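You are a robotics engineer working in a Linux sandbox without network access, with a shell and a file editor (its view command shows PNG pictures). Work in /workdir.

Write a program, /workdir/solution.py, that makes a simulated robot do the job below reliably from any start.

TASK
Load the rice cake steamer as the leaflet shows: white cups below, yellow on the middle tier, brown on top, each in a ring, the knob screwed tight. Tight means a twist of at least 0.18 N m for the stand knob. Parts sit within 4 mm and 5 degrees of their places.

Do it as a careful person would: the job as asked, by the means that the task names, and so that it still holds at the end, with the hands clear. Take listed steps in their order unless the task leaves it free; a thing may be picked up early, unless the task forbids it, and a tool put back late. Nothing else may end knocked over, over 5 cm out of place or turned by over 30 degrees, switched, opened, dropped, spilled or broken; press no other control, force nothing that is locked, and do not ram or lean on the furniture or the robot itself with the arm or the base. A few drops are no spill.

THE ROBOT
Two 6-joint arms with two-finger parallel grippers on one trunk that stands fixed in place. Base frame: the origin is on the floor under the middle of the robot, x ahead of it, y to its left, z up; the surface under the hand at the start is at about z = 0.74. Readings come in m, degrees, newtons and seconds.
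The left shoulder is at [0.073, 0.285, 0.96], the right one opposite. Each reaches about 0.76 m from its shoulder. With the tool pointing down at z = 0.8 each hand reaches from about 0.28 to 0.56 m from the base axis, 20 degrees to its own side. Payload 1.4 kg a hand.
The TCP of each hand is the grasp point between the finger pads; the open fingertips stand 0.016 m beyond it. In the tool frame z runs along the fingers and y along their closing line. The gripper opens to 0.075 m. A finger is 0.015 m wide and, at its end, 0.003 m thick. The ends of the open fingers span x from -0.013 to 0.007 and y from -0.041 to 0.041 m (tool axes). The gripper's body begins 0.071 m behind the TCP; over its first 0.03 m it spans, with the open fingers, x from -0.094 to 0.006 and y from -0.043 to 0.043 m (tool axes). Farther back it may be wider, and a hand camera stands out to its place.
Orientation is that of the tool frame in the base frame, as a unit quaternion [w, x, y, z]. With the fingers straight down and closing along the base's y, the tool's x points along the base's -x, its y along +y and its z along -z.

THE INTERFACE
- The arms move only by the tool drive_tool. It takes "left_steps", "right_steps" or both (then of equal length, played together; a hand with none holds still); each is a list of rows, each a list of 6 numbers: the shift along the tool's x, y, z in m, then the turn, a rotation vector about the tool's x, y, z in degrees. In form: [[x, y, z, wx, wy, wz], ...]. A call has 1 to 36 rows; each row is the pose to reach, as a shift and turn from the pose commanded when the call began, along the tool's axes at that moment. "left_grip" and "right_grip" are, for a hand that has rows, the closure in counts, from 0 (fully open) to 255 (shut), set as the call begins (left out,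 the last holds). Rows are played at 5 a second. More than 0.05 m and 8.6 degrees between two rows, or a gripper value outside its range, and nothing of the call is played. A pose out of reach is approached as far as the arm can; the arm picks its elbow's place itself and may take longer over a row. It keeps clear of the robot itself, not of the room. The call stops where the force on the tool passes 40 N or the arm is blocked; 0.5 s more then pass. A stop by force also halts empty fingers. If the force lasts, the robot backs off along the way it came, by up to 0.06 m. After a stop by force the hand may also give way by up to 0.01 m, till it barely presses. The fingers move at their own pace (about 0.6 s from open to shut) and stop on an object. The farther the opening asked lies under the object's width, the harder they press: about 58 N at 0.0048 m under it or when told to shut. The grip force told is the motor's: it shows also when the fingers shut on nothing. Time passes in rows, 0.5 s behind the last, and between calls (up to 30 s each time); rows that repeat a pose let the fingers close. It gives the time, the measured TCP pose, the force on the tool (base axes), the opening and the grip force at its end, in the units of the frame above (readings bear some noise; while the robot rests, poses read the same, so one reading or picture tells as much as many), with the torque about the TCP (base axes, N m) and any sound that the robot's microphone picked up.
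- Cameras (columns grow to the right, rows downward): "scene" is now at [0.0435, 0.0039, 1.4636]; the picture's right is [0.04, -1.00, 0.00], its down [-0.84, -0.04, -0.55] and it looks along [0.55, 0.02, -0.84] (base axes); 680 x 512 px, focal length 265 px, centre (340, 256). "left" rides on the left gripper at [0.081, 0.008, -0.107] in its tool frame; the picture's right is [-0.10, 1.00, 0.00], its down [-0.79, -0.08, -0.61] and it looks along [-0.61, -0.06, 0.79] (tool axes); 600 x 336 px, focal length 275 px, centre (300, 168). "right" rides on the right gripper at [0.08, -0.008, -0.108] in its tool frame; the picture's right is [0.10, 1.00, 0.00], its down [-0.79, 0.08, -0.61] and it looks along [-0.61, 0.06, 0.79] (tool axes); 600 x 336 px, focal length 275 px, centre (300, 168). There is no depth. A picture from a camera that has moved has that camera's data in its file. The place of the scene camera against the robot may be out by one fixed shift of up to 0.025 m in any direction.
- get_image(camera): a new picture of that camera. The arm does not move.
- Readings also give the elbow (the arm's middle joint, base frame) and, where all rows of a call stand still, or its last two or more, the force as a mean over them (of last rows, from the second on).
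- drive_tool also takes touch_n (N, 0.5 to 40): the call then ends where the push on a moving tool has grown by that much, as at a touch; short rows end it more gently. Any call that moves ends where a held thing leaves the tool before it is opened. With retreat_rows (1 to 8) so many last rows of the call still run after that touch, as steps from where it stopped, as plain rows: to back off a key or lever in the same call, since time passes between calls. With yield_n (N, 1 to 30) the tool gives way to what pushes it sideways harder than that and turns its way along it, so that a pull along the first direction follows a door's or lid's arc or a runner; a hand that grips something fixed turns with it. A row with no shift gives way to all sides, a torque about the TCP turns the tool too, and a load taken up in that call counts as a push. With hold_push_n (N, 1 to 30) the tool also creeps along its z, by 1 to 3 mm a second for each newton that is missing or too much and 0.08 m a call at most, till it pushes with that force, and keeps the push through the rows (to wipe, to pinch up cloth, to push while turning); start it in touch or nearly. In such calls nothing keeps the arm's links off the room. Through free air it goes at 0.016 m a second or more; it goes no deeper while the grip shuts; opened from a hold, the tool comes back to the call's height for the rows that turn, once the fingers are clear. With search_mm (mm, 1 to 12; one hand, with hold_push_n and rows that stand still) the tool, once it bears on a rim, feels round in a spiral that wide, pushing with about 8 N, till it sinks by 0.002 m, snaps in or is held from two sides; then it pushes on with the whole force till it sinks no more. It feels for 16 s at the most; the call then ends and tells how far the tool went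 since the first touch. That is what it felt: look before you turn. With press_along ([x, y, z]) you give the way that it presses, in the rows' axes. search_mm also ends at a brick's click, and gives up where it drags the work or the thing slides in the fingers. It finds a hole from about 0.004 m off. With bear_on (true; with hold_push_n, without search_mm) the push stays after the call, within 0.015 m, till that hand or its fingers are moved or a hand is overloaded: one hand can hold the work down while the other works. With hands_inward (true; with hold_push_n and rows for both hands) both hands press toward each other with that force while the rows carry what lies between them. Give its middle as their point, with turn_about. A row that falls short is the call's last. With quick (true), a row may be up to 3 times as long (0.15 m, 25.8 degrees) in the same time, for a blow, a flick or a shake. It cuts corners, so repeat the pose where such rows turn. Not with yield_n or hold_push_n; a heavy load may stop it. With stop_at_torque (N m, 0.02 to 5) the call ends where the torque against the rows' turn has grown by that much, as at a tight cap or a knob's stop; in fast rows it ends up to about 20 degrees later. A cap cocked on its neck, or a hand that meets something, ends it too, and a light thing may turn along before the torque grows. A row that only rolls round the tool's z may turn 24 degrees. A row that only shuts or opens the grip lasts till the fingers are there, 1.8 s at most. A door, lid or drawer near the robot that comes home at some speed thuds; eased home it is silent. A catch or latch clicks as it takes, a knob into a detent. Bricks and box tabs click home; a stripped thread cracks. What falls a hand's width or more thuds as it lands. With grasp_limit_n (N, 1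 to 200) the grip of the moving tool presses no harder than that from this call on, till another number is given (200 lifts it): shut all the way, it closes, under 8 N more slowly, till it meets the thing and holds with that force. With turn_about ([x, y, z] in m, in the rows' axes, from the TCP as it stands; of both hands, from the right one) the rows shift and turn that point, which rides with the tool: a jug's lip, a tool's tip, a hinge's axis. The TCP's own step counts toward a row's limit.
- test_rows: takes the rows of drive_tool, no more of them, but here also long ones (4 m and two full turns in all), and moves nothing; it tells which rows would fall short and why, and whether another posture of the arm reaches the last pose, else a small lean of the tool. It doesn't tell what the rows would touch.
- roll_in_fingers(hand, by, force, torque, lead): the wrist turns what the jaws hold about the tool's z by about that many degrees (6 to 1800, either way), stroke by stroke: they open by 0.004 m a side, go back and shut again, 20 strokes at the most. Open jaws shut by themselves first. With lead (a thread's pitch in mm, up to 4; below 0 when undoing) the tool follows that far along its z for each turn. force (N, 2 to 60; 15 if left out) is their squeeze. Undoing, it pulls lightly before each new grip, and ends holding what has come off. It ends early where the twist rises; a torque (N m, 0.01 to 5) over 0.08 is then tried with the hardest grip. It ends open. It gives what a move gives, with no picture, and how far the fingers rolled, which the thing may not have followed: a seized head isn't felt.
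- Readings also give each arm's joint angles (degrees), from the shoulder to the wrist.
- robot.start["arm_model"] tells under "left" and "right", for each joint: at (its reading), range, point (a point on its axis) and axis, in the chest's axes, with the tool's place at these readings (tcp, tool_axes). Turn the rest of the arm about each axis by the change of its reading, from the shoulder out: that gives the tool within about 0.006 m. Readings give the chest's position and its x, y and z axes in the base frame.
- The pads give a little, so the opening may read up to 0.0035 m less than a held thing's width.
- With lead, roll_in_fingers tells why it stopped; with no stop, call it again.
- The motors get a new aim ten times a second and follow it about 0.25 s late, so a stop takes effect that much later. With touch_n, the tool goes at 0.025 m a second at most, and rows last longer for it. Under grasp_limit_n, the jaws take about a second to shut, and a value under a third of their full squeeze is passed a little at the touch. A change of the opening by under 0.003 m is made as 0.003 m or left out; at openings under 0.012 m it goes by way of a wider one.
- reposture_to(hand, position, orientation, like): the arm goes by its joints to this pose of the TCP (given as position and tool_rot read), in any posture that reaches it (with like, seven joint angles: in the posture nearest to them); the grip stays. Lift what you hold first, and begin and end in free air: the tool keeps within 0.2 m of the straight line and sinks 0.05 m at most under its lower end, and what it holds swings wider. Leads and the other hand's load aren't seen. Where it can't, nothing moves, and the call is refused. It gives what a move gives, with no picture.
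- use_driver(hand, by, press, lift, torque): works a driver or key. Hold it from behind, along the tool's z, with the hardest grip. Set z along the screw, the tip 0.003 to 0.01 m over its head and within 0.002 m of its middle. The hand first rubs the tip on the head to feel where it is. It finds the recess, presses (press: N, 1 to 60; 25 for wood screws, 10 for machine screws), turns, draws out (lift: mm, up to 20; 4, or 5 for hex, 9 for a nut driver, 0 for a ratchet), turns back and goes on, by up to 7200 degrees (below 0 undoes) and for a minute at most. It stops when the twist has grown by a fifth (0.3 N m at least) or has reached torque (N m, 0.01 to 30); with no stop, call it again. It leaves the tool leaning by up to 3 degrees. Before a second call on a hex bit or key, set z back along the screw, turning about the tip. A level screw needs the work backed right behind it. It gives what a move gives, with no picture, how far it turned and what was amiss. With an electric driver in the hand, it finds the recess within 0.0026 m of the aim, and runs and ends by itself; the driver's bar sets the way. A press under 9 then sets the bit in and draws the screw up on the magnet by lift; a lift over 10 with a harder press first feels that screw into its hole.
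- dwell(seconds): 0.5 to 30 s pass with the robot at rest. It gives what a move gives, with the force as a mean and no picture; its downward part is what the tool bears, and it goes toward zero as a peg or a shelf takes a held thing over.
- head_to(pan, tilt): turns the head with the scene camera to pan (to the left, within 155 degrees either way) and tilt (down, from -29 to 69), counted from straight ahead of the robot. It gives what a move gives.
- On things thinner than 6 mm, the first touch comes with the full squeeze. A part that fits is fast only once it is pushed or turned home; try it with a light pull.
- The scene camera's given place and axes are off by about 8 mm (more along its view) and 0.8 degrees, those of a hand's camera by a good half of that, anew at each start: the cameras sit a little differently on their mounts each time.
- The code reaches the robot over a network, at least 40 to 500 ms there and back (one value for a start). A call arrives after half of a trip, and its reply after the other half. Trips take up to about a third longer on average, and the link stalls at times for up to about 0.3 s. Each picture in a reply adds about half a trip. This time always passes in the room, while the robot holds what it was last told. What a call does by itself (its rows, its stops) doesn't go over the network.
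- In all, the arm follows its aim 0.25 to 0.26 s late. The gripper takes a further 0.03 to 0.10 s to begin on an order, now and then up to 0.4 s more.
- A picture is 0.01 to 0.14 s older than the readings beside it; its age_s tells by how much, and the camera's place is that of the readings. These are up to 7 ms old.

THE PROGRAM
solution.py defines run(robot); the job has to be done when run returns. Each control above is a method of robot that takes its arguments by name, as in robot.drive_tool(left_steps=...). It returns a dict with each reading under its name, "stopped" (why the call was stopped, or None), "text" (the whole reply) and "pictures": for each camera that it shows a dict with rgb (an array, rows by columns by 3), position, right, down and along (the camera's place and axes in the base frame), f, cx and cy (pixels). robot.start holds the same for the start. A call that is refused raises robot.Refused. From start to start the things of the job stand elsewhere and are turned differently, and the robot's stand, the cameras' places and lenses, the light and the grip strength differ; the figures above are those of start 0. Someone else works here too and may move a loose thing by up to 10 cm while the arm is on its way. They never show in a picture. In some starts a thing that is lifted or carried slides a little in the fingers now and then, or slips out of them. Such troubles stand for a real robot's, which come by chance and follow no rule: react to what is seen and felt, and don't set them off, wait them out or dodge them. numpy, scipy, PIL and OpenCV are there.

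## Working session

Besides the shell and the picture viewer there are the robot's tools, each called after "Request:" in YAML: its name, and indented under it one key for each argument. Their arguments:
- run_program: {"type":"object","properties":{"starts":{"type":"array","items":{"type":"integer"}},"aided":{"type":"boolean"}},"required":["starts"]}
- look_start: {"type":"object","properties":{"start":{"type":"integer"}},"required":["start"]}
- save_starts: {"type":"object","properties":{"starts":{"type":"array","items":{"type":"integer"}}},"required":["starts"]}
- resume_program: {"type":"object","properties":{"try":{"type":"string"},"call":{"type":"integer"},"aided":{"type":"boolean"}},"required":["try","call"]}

Start 0 reads:
time_s: 0.0
left_position: [0.2693, 0.0162, 0.9883]
left_tool_rot: [-0.002, 0.007, 1.0, -0.007]
left_wrist_force: [0.0, -0.1, -0.5]
left_torque: [0.01, 0.02, -0.02]
left_opening: 0.075
left_finger_force: 0.0
left_joint angles: [48.0, 24.2, 0.0, 73.2, 82.1, 89.4, 47.2]
left_elbow: [0.1459, 0.2051, 1.2009]
right_position: [0.2783, -0.2793, 0.9856]
right_tool_rot: [0.0, -0.003, 1.0, 0.003]
right_wrist_force: [0.2, -0.2, -0.5]
right_torque: [0.05, 0.01, -0.01]
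right_opening: 0.075
right_finger_force: 0.1
right_joint angles: [4.3, -2.0, 0.0, 105.3, 76.7, 89.6, 4.0]
right_elbow: [0.071, -0.299, 1.2241]
chest position: [-0.0001, 0.0001, 0.9601]
chest axes: [[1.0, 0.0, 0.0], [0.0, 1.0, 0.0], [0.0, 0.0, 1.0]]
head pan, tilt: [2.5, 56.9]
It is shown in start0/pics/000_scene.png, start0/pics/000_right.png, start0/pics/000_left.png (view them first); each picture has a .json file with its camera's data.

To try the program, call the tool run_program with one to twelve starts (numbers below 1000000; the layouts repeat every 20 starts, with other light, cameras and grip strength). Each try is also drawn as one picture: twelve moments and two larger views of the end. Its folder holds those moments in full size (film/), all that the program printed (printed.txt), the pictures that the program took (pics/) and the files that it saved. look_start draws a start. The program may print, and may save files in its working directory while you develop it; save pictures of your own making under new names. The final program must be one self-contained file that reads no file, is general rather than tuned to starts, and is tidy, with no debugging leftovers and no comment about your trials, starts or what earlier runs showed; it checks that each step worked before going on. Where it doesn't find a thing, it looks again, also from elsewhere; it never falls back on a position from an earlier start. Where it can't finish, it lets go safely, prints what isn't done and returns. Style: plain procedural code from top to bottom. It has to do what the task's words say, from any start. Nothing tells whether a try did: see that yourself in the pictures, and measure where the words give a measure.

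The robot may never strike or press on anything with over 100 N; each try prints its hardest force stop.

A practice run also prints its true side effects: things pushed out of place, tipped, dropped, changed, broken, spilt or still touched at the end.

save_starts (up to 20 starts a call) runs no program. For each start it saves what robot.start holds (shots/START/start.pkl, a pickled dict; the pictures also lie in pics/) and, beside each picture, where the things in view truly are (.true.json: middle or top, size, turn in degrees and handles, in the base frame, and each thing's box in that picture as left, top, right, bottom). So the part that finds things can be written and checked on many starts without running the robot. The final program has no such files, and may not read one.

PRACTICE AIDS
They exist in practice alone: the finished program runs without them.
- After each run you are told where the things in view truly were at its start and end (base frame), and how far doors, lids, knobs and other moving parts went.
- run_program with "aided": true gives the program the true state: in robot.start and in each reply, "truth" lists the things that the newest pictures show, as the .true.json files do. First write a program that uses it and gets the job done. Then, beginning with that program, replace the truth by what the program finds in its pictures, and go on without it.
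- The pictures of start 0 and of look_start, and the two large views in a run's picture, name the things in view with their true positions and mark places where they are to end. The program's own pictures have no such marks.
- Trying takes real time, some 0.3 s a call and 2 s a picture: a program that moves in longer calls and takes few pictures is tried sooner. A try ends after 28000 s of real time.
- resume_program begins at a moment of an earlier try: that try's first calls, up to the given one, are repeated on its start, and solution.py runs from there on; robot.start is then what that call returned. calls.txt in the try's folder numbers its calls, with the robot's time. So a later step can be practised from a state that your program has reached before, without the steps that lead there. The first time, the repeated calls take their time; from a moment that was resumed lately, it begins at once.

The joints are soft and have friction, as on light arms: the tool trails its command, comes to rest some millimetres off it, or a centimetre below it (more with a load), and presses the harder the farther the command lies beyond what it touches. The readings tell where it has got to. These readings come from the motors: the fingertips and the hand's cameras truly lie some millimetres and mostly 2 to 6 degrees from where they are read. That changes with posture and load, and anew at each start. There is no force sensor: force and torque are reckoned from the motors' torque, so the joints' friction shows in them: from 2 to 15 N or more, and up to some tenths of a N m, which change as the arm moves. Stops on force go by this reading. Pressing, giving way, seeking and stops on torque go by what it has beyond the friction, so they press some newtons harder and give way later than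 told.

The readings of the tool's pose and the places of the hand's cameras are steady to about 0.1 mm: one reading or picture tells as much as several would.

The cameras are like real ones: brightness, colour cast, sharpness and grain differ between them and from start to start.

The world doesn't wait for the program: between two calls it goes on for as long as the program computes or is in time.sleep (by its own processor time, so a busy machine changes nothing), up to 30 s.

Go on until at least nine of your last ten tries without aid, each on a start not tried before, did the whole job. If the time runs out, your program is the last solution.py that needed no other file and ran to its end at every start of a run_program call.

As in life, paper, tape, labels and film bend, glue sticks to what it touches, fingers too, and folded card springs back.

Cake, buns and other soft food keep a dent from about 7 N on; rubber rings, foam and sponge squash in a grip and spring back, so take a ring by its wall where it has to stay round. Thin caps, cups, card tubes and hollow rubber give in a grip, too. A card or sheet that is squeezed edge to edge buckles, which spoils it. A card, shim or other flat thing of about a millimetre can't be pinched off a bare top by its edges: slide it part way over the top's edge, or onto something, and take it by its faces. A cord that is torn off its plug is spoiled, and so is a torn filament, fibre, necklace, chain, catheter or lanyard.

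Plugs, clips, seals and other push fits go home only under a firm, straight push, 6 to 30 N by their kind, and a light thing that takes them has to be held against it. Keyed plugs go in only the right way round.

```bash
cd /workdir; ls -laR . | head -50; cat start0/pics/*.json; nproc; python3 -c "import cv2, scipy, numpy; print(cv2.__version__, scipy.__version__, numpy.__version__)"
```

```text
.:
total 16
drwxr-xr-x  4 agent agent 4096 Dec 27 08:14 .
drwxr-xr-x 22 root  root  4096 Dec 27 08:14 ..
drwxr-xr-x  2 agent agent 4096 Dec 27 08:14 pics
drwxr-xr-x  3 agent agent 4096 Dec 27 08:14 start0

./pics:
total 8
drwxr-xr-x 2 agent agent 4096 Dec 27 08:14 .
drwxr-xr-x 4 agent agent 4096 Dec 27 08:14 ..

./start0:
total 12
drwxr-xr-x 3 agent agent 4096 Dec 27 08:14 .
drwxr-xr-x 4 agent agent 4096 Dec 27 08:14 ..
drwxr-xr-x 2 agent agent 4096 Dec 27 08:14 pics

./start0/pics:
total 968
drwxr-xr-x 2 agent agent   4096 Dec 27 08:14 .
drwxr-xr-x 3 agent agent   4096 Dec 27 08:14 ..
-rw-r--r-- 1 agent agent    200 Jan  1  1970 000_left.json
-rw-r--r-- 1 agent agent 255405 Jan  1  1970 000_left.png
-rw-r--r-- 1 agent agent    197 Jan  1  1970 000_right.json
-rw-r--r-- 1 agent agent 260336 Jan  1  1970 000_right.png
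-rw-r--r-- 1 agent agent    195 Jan  1  1970 000_scene.json
-rw-r--r-- 1 agent agent 449484 Jan  1  1970 000_scene.png
{"position": [0.1899, 0.0254, 1.0951], "right": [0.1095, 0.9939, -0.0129], "down": [0.7872, -0.0789, 0.6116], "along": [0.6069, -0.0772, -0.7911], "f": 274.7, "cx": 300.0, "cy": 168.0, "age_s": 0.023}{"position": [0.1977, -0.2864, 1.0934], "right": [-0.1044, 0.9945, 0.0072], "down": [0.7861, 0.0781, 0.6132], "along": [0.6092, 0.0696, -0.79], "f": 274.7, "cx": 300.0, "cy": 168.0, "age_s": 0.049}{"position": [0.0435, 0.0039, 1.4636], "right": [0.044, -0.999, 0.0], "down": [-0.8366, -0.0369, -0.5466], "along": [0.546, 0.0241, -0.8374], "f": 265.3, "cx": 340.0, "cy": 256.0, "age_s": 0.038}2
4.12.0 1.16.1 2.3.5
```

View /workdir/start0/pics/000_scene.png

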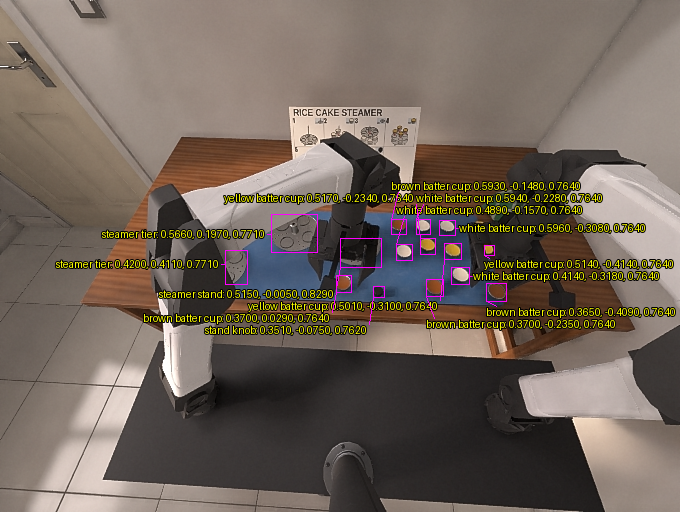

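View /workdir/start0/pics/000_right.png

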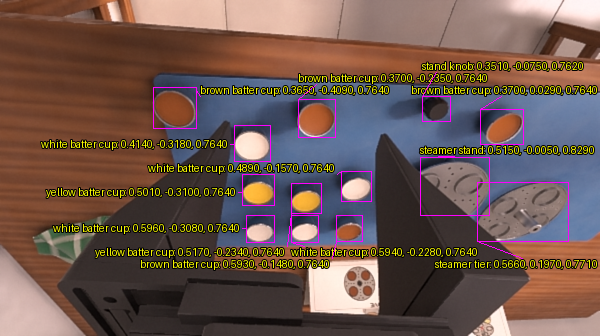

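View /workdir/start0/pics/000_left.png

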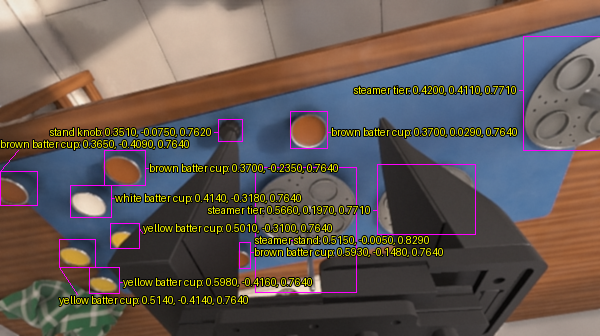

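Request:
save_starts:
  starts: [0,1,2,3,4,5,6,7,8,9,10,11,12,13,14,15,16,17,18,19]

```text
shots/0: start.pkl, pics/000_scene.true.json, pics/000_right.true.json, pics/000_left.true.json
shots/1: start.pkl, pics/000_scene.true.json, pics/000_right.true.json, pics/000_left.true.json
shots/2: start.pkl, pics/000_scene.true.json, pics/000_right.true.json, pics/000_left.true.json
shots/3: start.pkl, pics/000_scene.true.json, pics/000_right.true.json, pics/000_left.true.json
shots/4: start.pkl, pics/000_scene.true.json, pics/000_right.true.json, pics/000_left.true.json
shots/5: start.pkl, pics/000_scene.true.json, pics/000_right.true.json, pics/000_left.true.json
shots/6: start.pkl, pics/000_scene.true.json, pics/000_right.true.json, pics/000_left.true.json
shots/7: start.pkl, pics/000_scene.true.json, pics/000_right.true.json, pics/000_left.true.json
shots/8: start.pkl, pics/000_scene.true.json, pics/000_right.true.json, pics/000_left.true.json
shots/9: start.pkl, pics/000_scene.true.json, pics/000_right.true.json, pics/000_left.true.json
shots/10: start.pkl, pics/000_scene.true.json, pics/000_right.true.json, pics/000_left.true.json
shots/11: start.pkl, pics/000_scene.true.json, pics/000_right.true.json, pics/000_left.true.json
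shots/12: start.pkl, pics/000_scene.true.json, pics/000_right.true.json, pics/000_left.true.json
shots/13: start.pkl, pics/000_scene.true.json, pics/000_right.true.json, pics/000_left.true.json
shots/14: start.pkl, pics/000_scene.true.json, pics/000_right.true.json, pics/000_left.true.json
shots/15: start.pkl, pics/000_scene.true.json, pics/000_right.true.json, pics/000_left.true.json
shots/16: start.pkl, pics/000_scene.true.json, pics/000_right.true.json, pics/000_left.true.json
shots/17: start.pkl, pics/000_scene.true.json, pics/000_right.true.json, pics/000_left.true.json
shots/18: start.pkl, pics/000_scene.true.json, pics/000_right.true.json, pics/000_left.true.json
shots/19: start.pkl, pics/000_scene.true.json, pics/000_right.true.json, pics/000_left.true.json
```

Request:
look_start:
  start: 1

```text
time_s: 0.0
left_position: [0.2929, 0.1648, 0.9854]
left_tool_rot: [0.002, 0.003, 1.0, 0.004]
left_wrist_force: [0.4, 0.1, 0.0]
left_torque: [0.0, -0.02, 0.02]
left_opening: 0.0749
left_finger_force: 0.1
left_joint angles: [26.4, 7.9, 0.0, 94.8, 77.3, 90.5, 26.0]
left_elbow: [0.1099, 0.275, 1.2212]
right_position: [0.3138, -0.1055, 0.9867]
right_tool_rot: [-0.004, -0.006, 1.0, 0.005]
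right_wrist_force: [-0.2, 0.1, 0.2]
right_torque: [0.03, 0.02, -0.01]
right_opening: 0.0749
right_finger_force: 0.0
right_joint angles: [32.9, 18.6, 0.0, 81.3, 80.1, 89.3, 32.2]
right_elbow: [0.1479, -0.2429, 1.21]
chest position: [-0.0001, -0.0001, 0.9601]
chest axes: [[1.0, 0.0, 0.0], [0.0, 1.0, 0.0], [0.0, 0.0, 1.0]]
head pan, tilt: [14.0, 57.1]
pictures: runs/002_start1/pics/000_scene.png, runs/002_start1/pics/000_right.png, runs/002_start1/pics/000_left.png
```

```bash
cd /workdir; ls -R shots/0 runs; cat shots/0/pics/000_scene.true.json; python3 -c "
import pickle
d=pickle.load(open('shots/0/start.pkl','rb'))
for k,v in d.items():
    if k=='pictures':
        for c,p in v.items(): print(c,{a:(b if a!='rgb' else b.shape) for a,b in p.items()})
    else: print(repr(k),repr(v))
"
```

```text
runs:
002_start1

runs/002_start1:
pics

runs/002_start1/pics:
000_left.json
000_left.png
000_right.json
000_right.png
000_scene.json
000_scene.png

shots/0:
pics
start.pkl

shots/0/pics:
000_left.json
000_left.png
000_left.true.json
000_right.json
000_right.png
000_right.true.json
000_scene.json
000_scene.png
000_scene.true.json
{"time_s": 0.0, "things": [{"name": "steamer stand", "centre": [0.515, -0.005, 0.829], "size": [0.165, 0.165, 0.159], "yaw": -89.0, "tilt": 0, "foot_top_z": [0.75, 0.909], "box": [340, 238, 381, 267]}, {"name": "white batter cup", "centre": [0.414, -0.318, 0.764], "size": [0.048, 0.048, 0.028], "yaw": -163.0, "tilt": 0, "foot_top_z": [0.75, 0.778], "box": [451, 267, 469, 284]}, {"name": "white batter cup", "centre": [0.489, -0.157, 0.764], "size": [0.048, 0.048, 0.028], "yaw": 21.0, "tilt": 0, "foot_top_z": [0.75, 0.778], "box": [396, 244, 412, 260]}, {"name": "white batter cup", "centre": [0.594, -0.228, 0.764], "size": [0.048, 0.048, 0.028], "yaw": 91.0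, "tilt": 0, "foot_top_z": [0.75, 0.778], "box": [416, 219, 430, 234]}, {"name": "white batter cup", "centre": [0.596, -0.308, 0.764], "size": [0.048, 0.048, 0.028], "yaw": 91.0, "tilt": 0, "foot_top_z": [0.75, 0.778], "box": [439, 220, 455, 235]}, {"name": "steamer tier", "centre": [0.566, 0.197, 0.771], "size": [0.165, 0.165, 0.042], "yaw": -69.0, "tilt": 0, "foot_top_z": [0.75, 0.792], "box": [271, 214, 317, 252]}, {"name": "yellow batter cup", "centre": [0.598, -0.416, 0.764], "size": [0.048, 0.048, 0.028], "yaw": -60.0, "tilt": 0, "foot_top_z": [0.75, 0.778]}, {"name": "yellow batter cup", "centre": [0.514, -0.414, 0.764], "size": [0.048, 0.048, 0.028], "yaw": 53.0, "tilt": 0, "foot_top_z": [0.75, 0.778], "box": [484, 245, 494, 255]}, {"name": "yellow batter cup", "centre": [0.517, -0.234, 0.764], "size": [0.048, 0.048, 0.028], "yaw": 30.0, "tilt": 0, "foot_top_z": [0.75, 0.778], "box": [420, 238, 435, 254]}, {"name": "yellow batter cup", "centre": [0.501, -0.31, 0.764], "size": [0.048, 0.048, 0.028], "yaw": 91.0, "tilt": 0, "foot_top_z": [0.75, 0.778], "box": [444, 243, 461, 259]}, {"name": "steamer tier", "centre": [0.42, 0.411, 0.771], "size": [0.165, 0.165, 0.042], "yaw": -5.0, "tilt": 0, "foot_top_z": [0.75, 0.792], "box": [225, 250, 247, 284]}, {"name": "brown batter cup", "centre": [0.365, -0.409, 0.764], "size": [0.048, 0.048, 0.028], "yaw": 99.0, "tilt": 0, "foot_top_z": [0.75, 0.778], "box": [486, 283, 506, 301]}, {"name": "brown batter cup", "centre": [0.37, 0.029, 0.764], "size": [0.048, 0.048, 0.028], "yaw": 85.0, "tilt": 0, "foot_top_z": [0.75, 0.778], "box": [336, 275, 351, 292]}, {"name": "brown batter cup", "centre": [0.593, -0.148, 0.764], "size": [0.048, 0.048, 0.028], "yaw": 91.0, "tilt": 0, "foot_top_z": [0.75, 0.778], "box": [391, 219, 406, 234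]}, {"name": "brown batter cup", "centre": [0.37, -0.235, 0.764], "size": [0.048, 0.048, 0.028], "yaw": -164.0, "tilt": 0, "foot_top_z": [0.75, 0.778], "box": [426, 279, 443, 296]}, {"name": "stand knob", "centre": [0.351, -0.075, 0.762], "size": [0.03, 0.03, 0.025], "yaw": 66.0, "tilt": 0, "foot_top_z": [0.75, 0.775], "box": [373, 286, 384, 297]}]}'stopped' None
'text' 'time_s: 0.0\nleft_position: [0.2693, 0.0162, 0.9883]\nleft_tool_rot: [-0.002, 0.007, 1.0, -0.007]\nleft_wrist_force: [0.0, -0.1, -0.5]\nleft_torque: [0.01, 0.02, -0.02]\nleft_opening: 0.075\nleft_finger_force: 0.0\nleft_joint angles: [48.0, 24.2, 0.0, 73.2, 82.1, 89.4, 47.2]\nleft_elbow: [0.1459, 0.2051, 1.2009]\nright_position: [0.2783, -0.2793, 0.9856]\nright_tool_rot: [0.0, -0.003, 1.0, 0.003]\nright_wrist_force: [0.2, -0.2, -0.5]\nright_torque: [0.05, 0.01, -0.01]\nright_opening: 0.075\nright_finger_force: 0.1\nright_joint angles: [4.3, -2.0, 0.0, 105.3, 76.7, 89.6, 4.0]\nright_elbow: [0.071, -0.299, 1.2241]\nchest position: [-0.0001, 0.0001, 0.9601]\nchest axes: [[1.0, 0.0, 0.0], [0.0, 1.0, 0.0], [0.0, 0.0, 1.0]]\nhead pan, tilt: [2.5, 56.9]'
'time_s' 0.0
'left_position' [0.2693, 0.0162, 0.9883]
'left_tool_rot' [-0.002, 0.007, 1.0, -0.007]
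'left_wrist_force' [0.0, -0.1, -0.5]
'left_torque' [0.01, 0.02, -0.02]
'left_opening' 0.075
'left_finger_force' 0.0
'left_joint angles' [48.0, 24.2, 0.0, 73.2, 82.1, 89.4, 47.2]
'left_elbow' [0.1459, 0.2051, 1.2009]
'right_position' [0.2783, -0.2793, 0.9856]
'right_tool_rot' [0.0, -0.003, 1.0, 0.003]
'right_wrist_force' [0.2, -0.2, -0.5]
'right_torque' [0.05, 0.01, -0.01]
'right_opening' 0.075
'right_finger_force' 0.1
'right_joint angles' [4.3, -2.0, 0.0, 105.3, 76.7, 89.6, 4.0]
'right_elbow' [0.071, -0.299, 1.2241]
'chest position' [-0.0001, 0.0001, 0.9601]
'chest axes' [[1.0, 0.0, 0.0], [0.0, 1.0, 0.0], [0.0, 0.0, 1.0]]
'head pan, tilt' [2.5, 56.9]
scene {'position': array([0.0435, 0.0039, 1.4636]), 'right': array([ 0.044, -0.999,  0.   ]), 'down': array([-0.8366, -0.0369, -0.5466]), 'along': array([ 0.546 ,  0.0241, -0.8374]), 'f': 265.3, 'cx': 340.0, 'cy': 256.0, 'age_s': 0.038, 'rgb': (512, 680, 3)}
right {'position': array([ 0.1977, -0.2864,  1.0934]), 'right': array([-0.1044,  0.9945,  0.0072]), 'down': array([0.7861, 0.0781, 0.6132]), 'along': array([ 0.6092,  0.0696, -0.79  ]), 'f': 274.7, 'cx': 300.0, 'cy': 168.0, 'age_s': 0.049, 'rgb': (336, 600, 3)}
left {'position': array([0.1899, 0.0254, 1.0951]), 'right': array([ 0.1095,  0.9939, -0.0129]), 'down': array([ 0.7872, -0.0789,  0.6116]), 'along': array([ 0.6069, -0.0772, -0.7911]), 'f': 274.7, 'cx': 300.0, 'cy': 168.0, 'age_s': 0.023, 'rgb': (336, 600, 3)}
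'arm_model' {'left': {'at': [48.03, 24.24, 0.0, 73.22, 82.09, 89.37, 47.24], 'range': [[-148.0, 173.0], [-88.0, 118.0], [0.0, 0.0], [2.0, 175.0], [-88.0, 88.0], [2.0, 178.0], [-118.0, 118.0]], 'point': [[0.06, 0.3, -0.0409], [0.0734, 0.2851, 0.0], [0.0734, 0.2851, 0.0], [0.1458, 0.2045, 0.2407], [0.3135, 0.0181, 0.2684], [0.3403, -0.0116, 0.1947], [0.3138, 0.0173, 0.1591]], 'axis': [[0.0, 0.0, -1.0], [0.7435, 0.6688, 0.0], [0.0, 0.0, 0.0], [0.7435, 0.6688, 0.0], [0.7435, 0.6688, 0.0], [0.6688, -0.7434, 0.0078], [0.0029, 0.0131, 0.9999]], 'slides': [False, False, False, False, False, False, False], 'tcp': [0.2694, 0.0161, 0.0282], 'tool_axes': [[-0.9999, 0.0137, 0.0028], [0.0137, 0.9998, -0.0132], [-0.0029, -0.0131, -0.9999]]}, 'right': {'at': [4.31, -1.98, 0.0, 105.3, 76.67, 89.58, 4.0], 'range': [[-148.0, 173.0], [-88.0, 118.0], [0.0, 0.0], [2.0, 175.0], [-88.0, 88.0], [2.0, 178.0], [-118.0, 118.0]], 'point': [[0.06, -0.3, -0.0409], [0.0799, -0.2985, 0.0], [0.0799, -0.2985, 0.0], [0.0708, -0.2992, 0.2638], [0.3224, -0.2802, 0.2658], [0.3618, -0.2773, 0.1918], [0.3224, -0.28, 0.1565]], 'axis': [[0.0, 0.0, 1.0], [-0.0751, 0.9972, 0.0], [0.0, 0.0, 0.0], [-0.0751, 0.9972, 0.0], [-0.0751, 0.9972, 0.0], [-0.9972, -0.0751, -0.0003], [-0.0003, 0.0073, -1.0]], 'slides': [False, False, False, False, False, False, False], 'tcp': [0.2783, -0.2793, 0.0255], 'tool_axes': [[-1.0, -0.0055, 0.0002], [-0.0055, 1.0, 0.0073], [-0.0003, 0.0073, -1.0]]}}
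```

View /workdir/runs/002_start1/pics/000_scene.png

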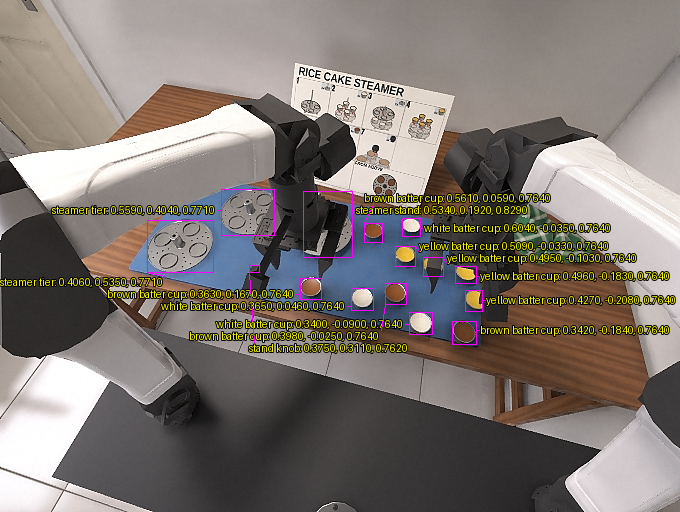

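```bash
cd /workdir; mkdir -p dev tmp; cat > dev/layouts.py <<'E'
import json, numpy as np, cv2, pickle
tiles=[]
for s in range(20):
    th={}
    for c in ['scene','left','right']:
        for t in json.load(open(f'shots/{s}/pics/000_{c}.true.json'))['things']:
            th[(t['name'],tuple(t['centre']))]=t
    im=np.full((260,560,3),255,np.uint8)
    P=lambda x,y:(int(280-y*400),int(260-(x-0.1)*400))
    for t in th.values():
        n=t['name'];c=t['centre']
        col={'white':(200,200,200),'yello':(0,200,255),'brown':(20,70,150),'stand':(0,0,0)}.get(n[:5],(150,100,100) if 'tier' in n else (0,0,255))
        cv2.circle(im,P(c[0],c[1]),int(t['size'][0]*200),col,-1 if 'steamer' not in n else 2)
        if 'steamer' in n:
            a=np.radians(t['yaw']); cv2.line(im,P(c[0],c[1]),P(c[0]+.08*np.cos(a),c[1]+.08*np.sin(a)),col,1)
    for y in (.3,-.3): cv2.circle(im,P(0.1,y),4,(0,128,0),-1); cv2.circle(im,P(0.06,y),int(.6*400),(0,128,0),1)
    cv2.putText(im,str(s),(5,20),0,.7,(0,0,0),2); cv2.rectangle(im,(0,0),(559,259),(0,0,0))
    tiles.append(im)
    print(s,len(th),[(t['name'][-5:],t['centre'],t['yaw'],t['size'],t['foot_top_z']) for t in th.values() if 'cup' not in t['name']], set(tuple(t['size']) for t in th.values() if 'cup' in t['name']), set(t['name'] for t in th.values() if 'cup' not in t['name']))
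cv2.imwrite('tmp/layouts.png',np.vstack([np.hstack(tiles[i*3:i*3+3]) if i<6 else np.hstack(tiles[18:]+[tiles[0]*0]) for i in range(7)]))
E
python3 dev/layouts.py
```

```text
0 16 [('stand', [0.515, -0.005, 0.829], -89.0, [0.165, 0.165, 0.159], [0.75, 0.909]), (' tier', [0.566, 0.197, 0.771], -69.0, [0.165, 0.165, 0.042], [0.75, 0.792]), (' tier', [0.42, 0.411, 0.771], -5.0, [0.165, 0.165, 0.042], [0.75, 0.792]), (' knob', [0.351, -0.075, 0.762], 66.0, [0.03, 0.03, 0.025], [0.75, 0.775])] {(0.048, 0.048, 0.028)} {'steamer tier', 'steamer stand', 'stand knob'}
1 16 [('stand', [0.534, 0.192, 0.829], -2.0, [0.165, 0.165, 0.159], [0.75, 0.909]), (' tier', [0.559, 0.404, 0.771], -69.0, [0.165, 0.165, 0.042], [0.75, 0.792]), (' tier', [0.406, 0.535, 0.771], -49.0, [0.165, 0.165, 0.042], [0.75, 0.792]), (' knob', [0.375, 0.311, 0.762], 157.0, [0.03, 0.03, 0.025], [0.75, 0.775])] {(0.048, 0.048, 0.028)} {'steamer tier', 'steamer stand', 'stand knob'}
2 16 [('stand', [0.365, 0.053, 0.829], -90.0, [0.165, 0.165, 0.159], [0.75, 0.909]), (' tier', [0.42, 0.253, 0.771], -70.0, [0.165, 0.165, 0.042], [0.75, 0.792]), (' tier', [0.27, 0.388, 0.771], -50.0, [0.165, 0.165, 0.042], [0.75, 0.792]), (' knob', [0.236, 0.182, 0.762], -102.0, [0.03, 0.03, 0.025], [0.75, 0.775])] {(0.048, 0.048, 0.028)} {'steamer tier', 'steamer stand', 'stand knob'}
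3 16 [('stand', [0.515, 0.053, 0.829], -90.0, [0.165, 0.165, 0.159], [0.75, 0.909]), (' tier', [0.57, 0.253, 0.771], -70.0, [0.165, 0.165, 0.042], [0.75, 0.792]), (' tier', [0.432, 0.486, 0.771], 22.0, [0.165, 0.165, 0.042], [0.737, 0.805]), (' knob', [0.335, 0.23, 0.762], -168.0, [0.03, 0.03, 0.025], [0.75, 0.775])] {(0.048, 0.048, 0.028)} {'steamer tier', 'steamer stand', 'stand knob'}
4 16 [('stand', [0.369, 0.057, 0.829], -89.0, [0.165, 0.165, 0.159], [0.75, 0.909]), (' tier', [0.421, 0.257, 0.771], -69.0, [0.165, 0.165, 0.042], [0.75, 0.792]), (' tier', [0.269, 0.39, 0.771], -49.0, [0.165, 0.165, 0.042], [0.75, 0.792]), (' knob', [0.277, 0.172, 0.762], 102.0, [0.03, 0.03, 0.025], [0.75, 0.775])] {(0.048, 0.048, 0.028)} {'steamer tier', 'steamer stand', 'stand knob'}
5 16 [('stand', [0.451, 0.15, 0.829], -91.0, [0.165, 0.165, 0.159], [0.75, 0.909]), (' tier', [0.508, 0.349, 0.771], -71.0, [0.165, 0.165, 0.042], [0.75, 0.792]), (' tier', [0.36, 0.486, 0.771], -51.0, [0.165, 0.165, 0.042], [0.75, 0.792]), (' knob', [0.292, 0.226, 0.762], 94.0, [0.03, 0.03, 0.025], [0.75, 0.775])] {(0.048, 0.048, 0.028)} {'steamer tier', 'steamer stand', 'stand knob'}
6 16 [('stand', [0.558, 0.196, 0.829], -89.0, [0.165, 0.165, 0.159], [0.75, 0.909]), (' tier', [0.555, 0.408, 0.771], -70.0, [0.165, 0.165, 0.042], [0.75, 0.792]), (' tier', [0.405, 0.542, 0.771], -50.0, [0.165, 0.165, 0.042], [0.75, 0.792]), (' knob', [0.336, 0.216, 0.762], 36.0, [0.03, 0.03, 0.025], [0.75, 0.775])] {(0.048, 0.048, 0.028)} {'steamer tier', 'steamer stand', 'stand knob'}
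7 16 [('stand', [0.418, 0.157, 0.829], -90.0, [0.165, 0.165, 0.159], [0.75, 0.909]), (' tier', [0.474, 0.357, 0.771], -70.0, [0.165, 0.165, 0.042], [0.75, 0.792]), (' tier', [0.324, 0.493, 0.771], -50.0, [0.165, 0.165, 0.042], [0.75, 0.792]), (' knob', [0.257, 0.332, 0.762], -180.0, [0.03, 0.03, 0.025], [0.75, 0.775])] {(0.048, 0.048, 0.028)} {'steamer tier', 'steamer stand', 'stand knob'}
8 16 [('stand', [0.415, 0.053, 0.829], -90.0, [0.165, 0.165, 0.159], [0.75, 0.909]), (' tier', [0.47, 0.253, 0.771], -70.0, [0.165, 0.165, 0.042], [0.75, 0.792]), (' tier', [0.32, 0.388, 0.771], -50.0, [0.165, 0.165, 0.042], [0.75, 0.792]), (' knob', [0.267, 0.009, 0.762], 44.0, [0.03, 0.03, 0.025], [0.75, 0.775])] {(0.048, 0.048, 0.028)} {'steamer tier', 'steamer stand', 'stand knob'}
9 16 [('stand', [0.365, 0.053, 0.829], -90.0, [0.165, 0.165, 0.159], [0.75, 0.909]), (' tier', [0.42, 0.253, 0.771], -70.0, [0.165, 0.165, 0.042], [0.75, 0.792]), (' tier', [0.27, 0.388, 0.771], -50.0, [0.165, 0.165, 0.042], [0.75, 0.792]), (' knob', [0.222, 0.066, 0.762], 74.0, [0.03, 0.03, 0.025], [0.75, 0.775])] {(0.048, 0.048, 0.028)} {'steamer tier', 'steamer stand', 'stand knob'}
10 16 [('stand', [0.468, 0.062, 0.829], -90.0, [0.165, 0.165, 0.159], [0.75, 0.909]), (' tier', [0.524, 0.262, 0.771], -70.0, [0.165, 0.165, 0.042], [0.75, 0.792]), (' tier', [0.375, 0.398, 0.771], -50.0, [0.165, 0.165, 0.042], [0.75, 0.792]), (' knob', [0.304, 0.125, 0.762], -64.0, [0.03, 0.03, 0.025], [0.75, 0.775])] {(0.048, 0.048, 0.028)} {'steamer tier', 'steamer stand', 'stand knob'}
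11 16 [('stand', [0.378, 0.058, 0.829], 5.0, [0.165, 0.165, 0.159], [0.75, 0.909]), (' tier', [0.415, 0.28, 0.771], -69.0, [0.165, 0.165, 0.042], [0.75, 0.792]), (' tier', [0.262, 0.412, 0.771], -49.0, [0.165, 0.165, 0.042], [0.75, 0.792]), (' knob', [0.258, 0.205, 0.762], -124.0, [0.03, 0.03, 0.025], [0.75, 0.775])] {(0.048, 0.048, 0.028)} {'steamer tier', 'steamer stand', 'stand knob'}
12 16 [('stand', [0.465, 0.253, 0.829], -90.0, [0.165, 0.165, 0.159], [0.75, 0.909]), (' tier', [0.52, 0.453, 0.771], -70.0, [0.165, 0.165, 0.042], [0.75, 0.792]), (' tier', [0.388, 0.678, 0.771], 85.0, [0.165, 0.165, 0.042], [0.75, 0.792]), (' knob', [0.285, 0.225, 0.762], -8.0, [0.03, 0.03, 0.025], [0.75, 0.775])] {(0.048, 0.048, 0.028)} {'steamer tier', 'steamer stand', 'stand knob'}
13 16 [('stand', [0.415, 0.103, 0.829], -90.0, [0.165, 0.165, 0.159], [0.75, 0.909]), (' tier', [0.47, 0.303, 0.771], -70.0, [0.165, 0.165, 0.042], [0.75, 0.792]), (' tier', [0.32, 0.438, 0.771], -50.0, [0.165, 0.165, 0.042], [0.75, 0.792]), (' knob', [0.284, 0.262, 0.762], 138.0, [0.03, 0.03, 0.025], [0.75, 0.775])] {(0.048, 0.048, 0.028)} {'steamer tier', 'steamer stand', 'stand knob'}
14 16 [('stand', [0.468, 0.143, 0.829], 97.0, [0.165, 0.165, 0.159], [0.75, 0.909]), (' tier', [0.516, 0.362, 0.771], -69.0, [0.165, 0.165, 0.042], [0.75, 0.792]), (' tier', [0.386, 0.571, 0.771], 176.0, [0.165, 0.165, 0.042], [0.75, 0.792]), (' knob', [0.333, 0.359, 0.762], 171.0, [0.03, 0.03, 0.025], [0.75, 0.775])] {(0.048, 0.048, 0.028)} {'steamer tier', 'steamer stand', 'stand knob'}
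15 16 [('stand', [0.507, 0.059, 0.829], -88.0, [0.165, 0.165, 0.159], [0.75, 0.909]), (' tier', [0.556, 0.261, 0.771], -68.0, [0.165, 0.165, 0.042], [0.75, 0.792]), (' tier', [0.402, 0.391, 0.771], -48.0, [0.165, 0.165, 0.042], [0.75, 0.792]), (' knob', [0.378, 0.183, 0.762], 1.0, [0.03, 0.03, 0.025], [0.75, 0.775])] {(0.048, 0.048, 0.028)} {'steamer tier', 'steamer stand', 'stand knob'}
16 16 [('stand', [0.514, 0.096, 0.829], -90.0, [0.165, 0.165, 0.159], [0.75, 0.909]), (' tier', [0.568, 0.296, 0.771], -70.0, [0.165, 0.165, 0.042], [0.75, 0.792]), (' tier', [0.417, 0.43, 0.771], -50.0, [0.165, 0.165, 0.042], [0.75, 0.792]), (' knob', [0.367, 0.039, 0.762], -167.0, [0.03, 0.03, 0.025], [0.75, 0.775])] {(0.048, 0.048, 0.028)} {'steamer tier', 'steamer stand', 'stand knob'}
17 16 [('stand', [0.515, 0.103, 0.829], -90.0, [0.165, 0.165, 0.159], [0.75, 0.909]), (' tier', [0.57, 0.303, 0.771], -70.0, [0.165, 0.165, 0.042], [0.75, 0.792]), (' tier', [0.42, 0.438, 0.771], -50.0, [0.165, 0.165, 0.042], [0.75, 0.792]), (' knob', [0.367, 0.269, 0.762], -113.0, [0.03, 0.03, 0.025], [0.75, 0.775])] {(0.048, 0.048, 0.028)} {'steamer tier', 'steamer stand', 'stand knob'}
18 16 [('stand', [0.465, 0.053, 0.829], -90.0, [0.165, 0.165, 0.159], [0.75, 0.909]), (' tier', [0.52, 0.253, 0.771], -70.0, [0.165, 0.165, 0.042], [0.75, 0.792]), (' tier', [0.37, 0.388, 0.771], -50.0, [0.165, 0.165, 0.042], [0.75, 0.792]), (' knob', [0.282, 0.119, 0.762], 113.0, [0.03, 0.03, 0.025], [0.75, 0.775])] {(0.048, 0.048, 0.028)} {'steamer tier', 'steamer stand', 'stand knob'}
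19 16 [('stand', [0.53, 0.138, 0.829], -91.0, [0.165, 0.165, 0.159], [0.75, 0.909]), (' tier', [0.511, 0.357, 0.771], -70.0, [0.165, 0.165, 0.042], [0.75, 0.792]), (' tier', [0.361, 0.491, 0.771], -50.0, [0.165, 0.165, 0.042], [0.75, 0.792]), (' knob', [0.272, 0.239, 0.762], -108.0, [0.03, 0.03, 0.025], [0.75, 0.775])] {(0.048, 0.048, 0.028)} {'steamer tier', 'steamer stand', 'stand knob'}
```

View /workdir/tmp/layouts.png

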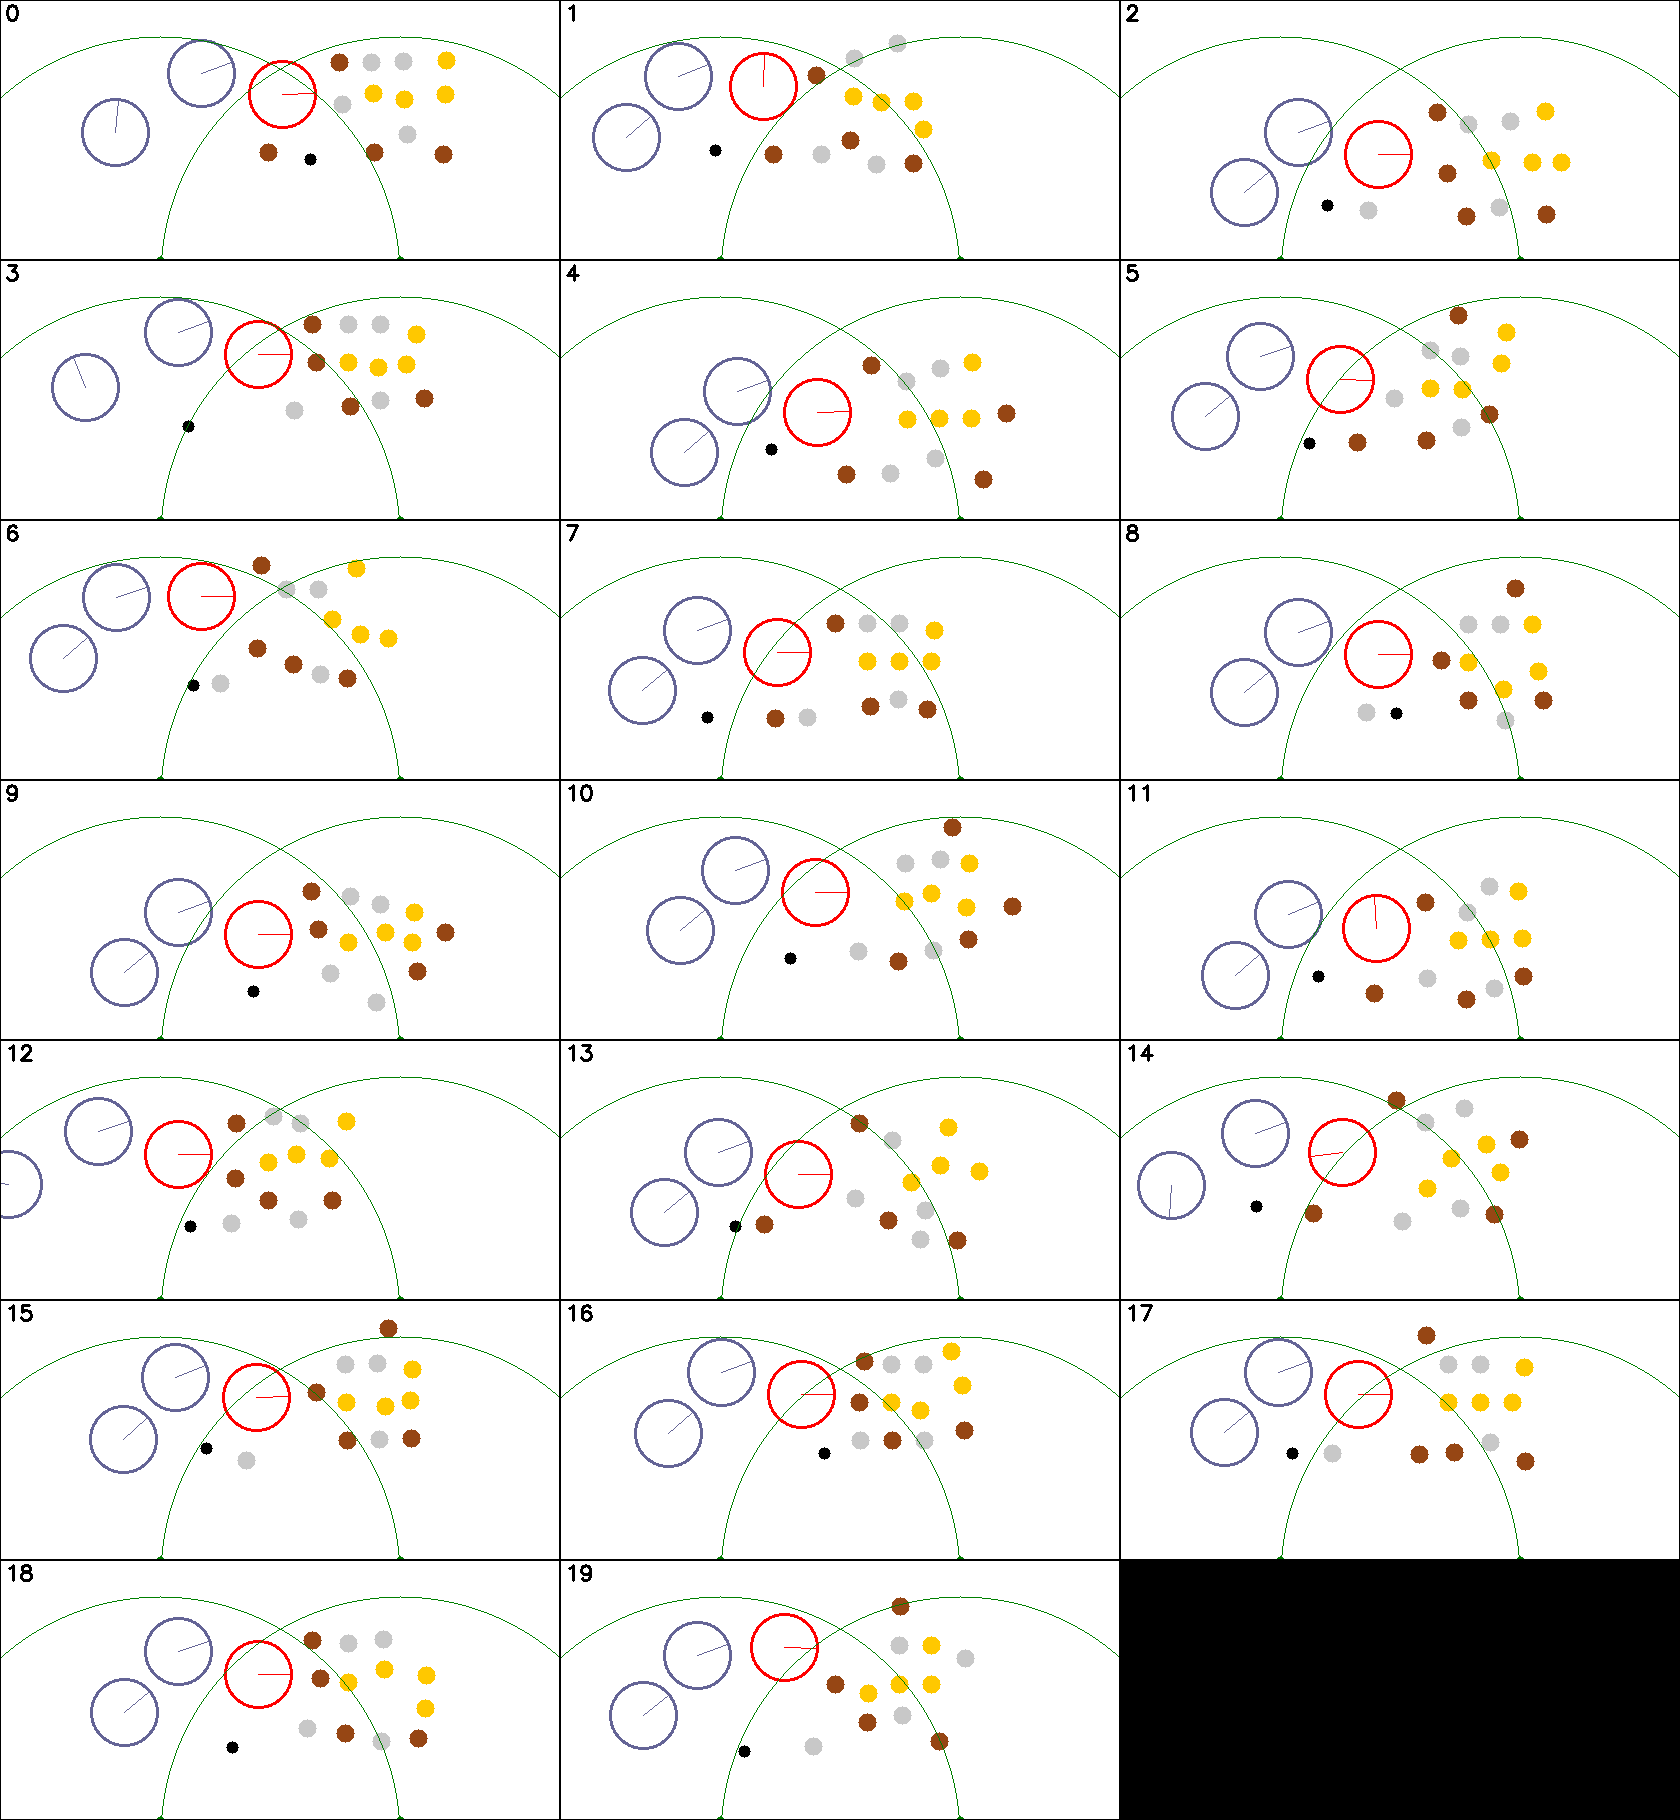

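```bash
cd /workdir; python3 -c "
import cv2,numpy as np
ims=[cv2.imread(f'shots/{s}/pics/000_scene.png')[30:400] for s in [2,3,5,6,9,12,14,19]]
cv2.imwrite('tmp/a.png',np.vstack([np.hstack(ims[i:i+2]) for i in range(0,8,2)]))
im=cv2.imread('shots/1/pics/000_scene.png')[50:280,130:480]
cv2.imwrite('tmp/b.png',cv2.resize(im,None,fx=4,fy=4,interpolation=cv2.INTER_CUBIC))
"
```

```text
(no output)
```

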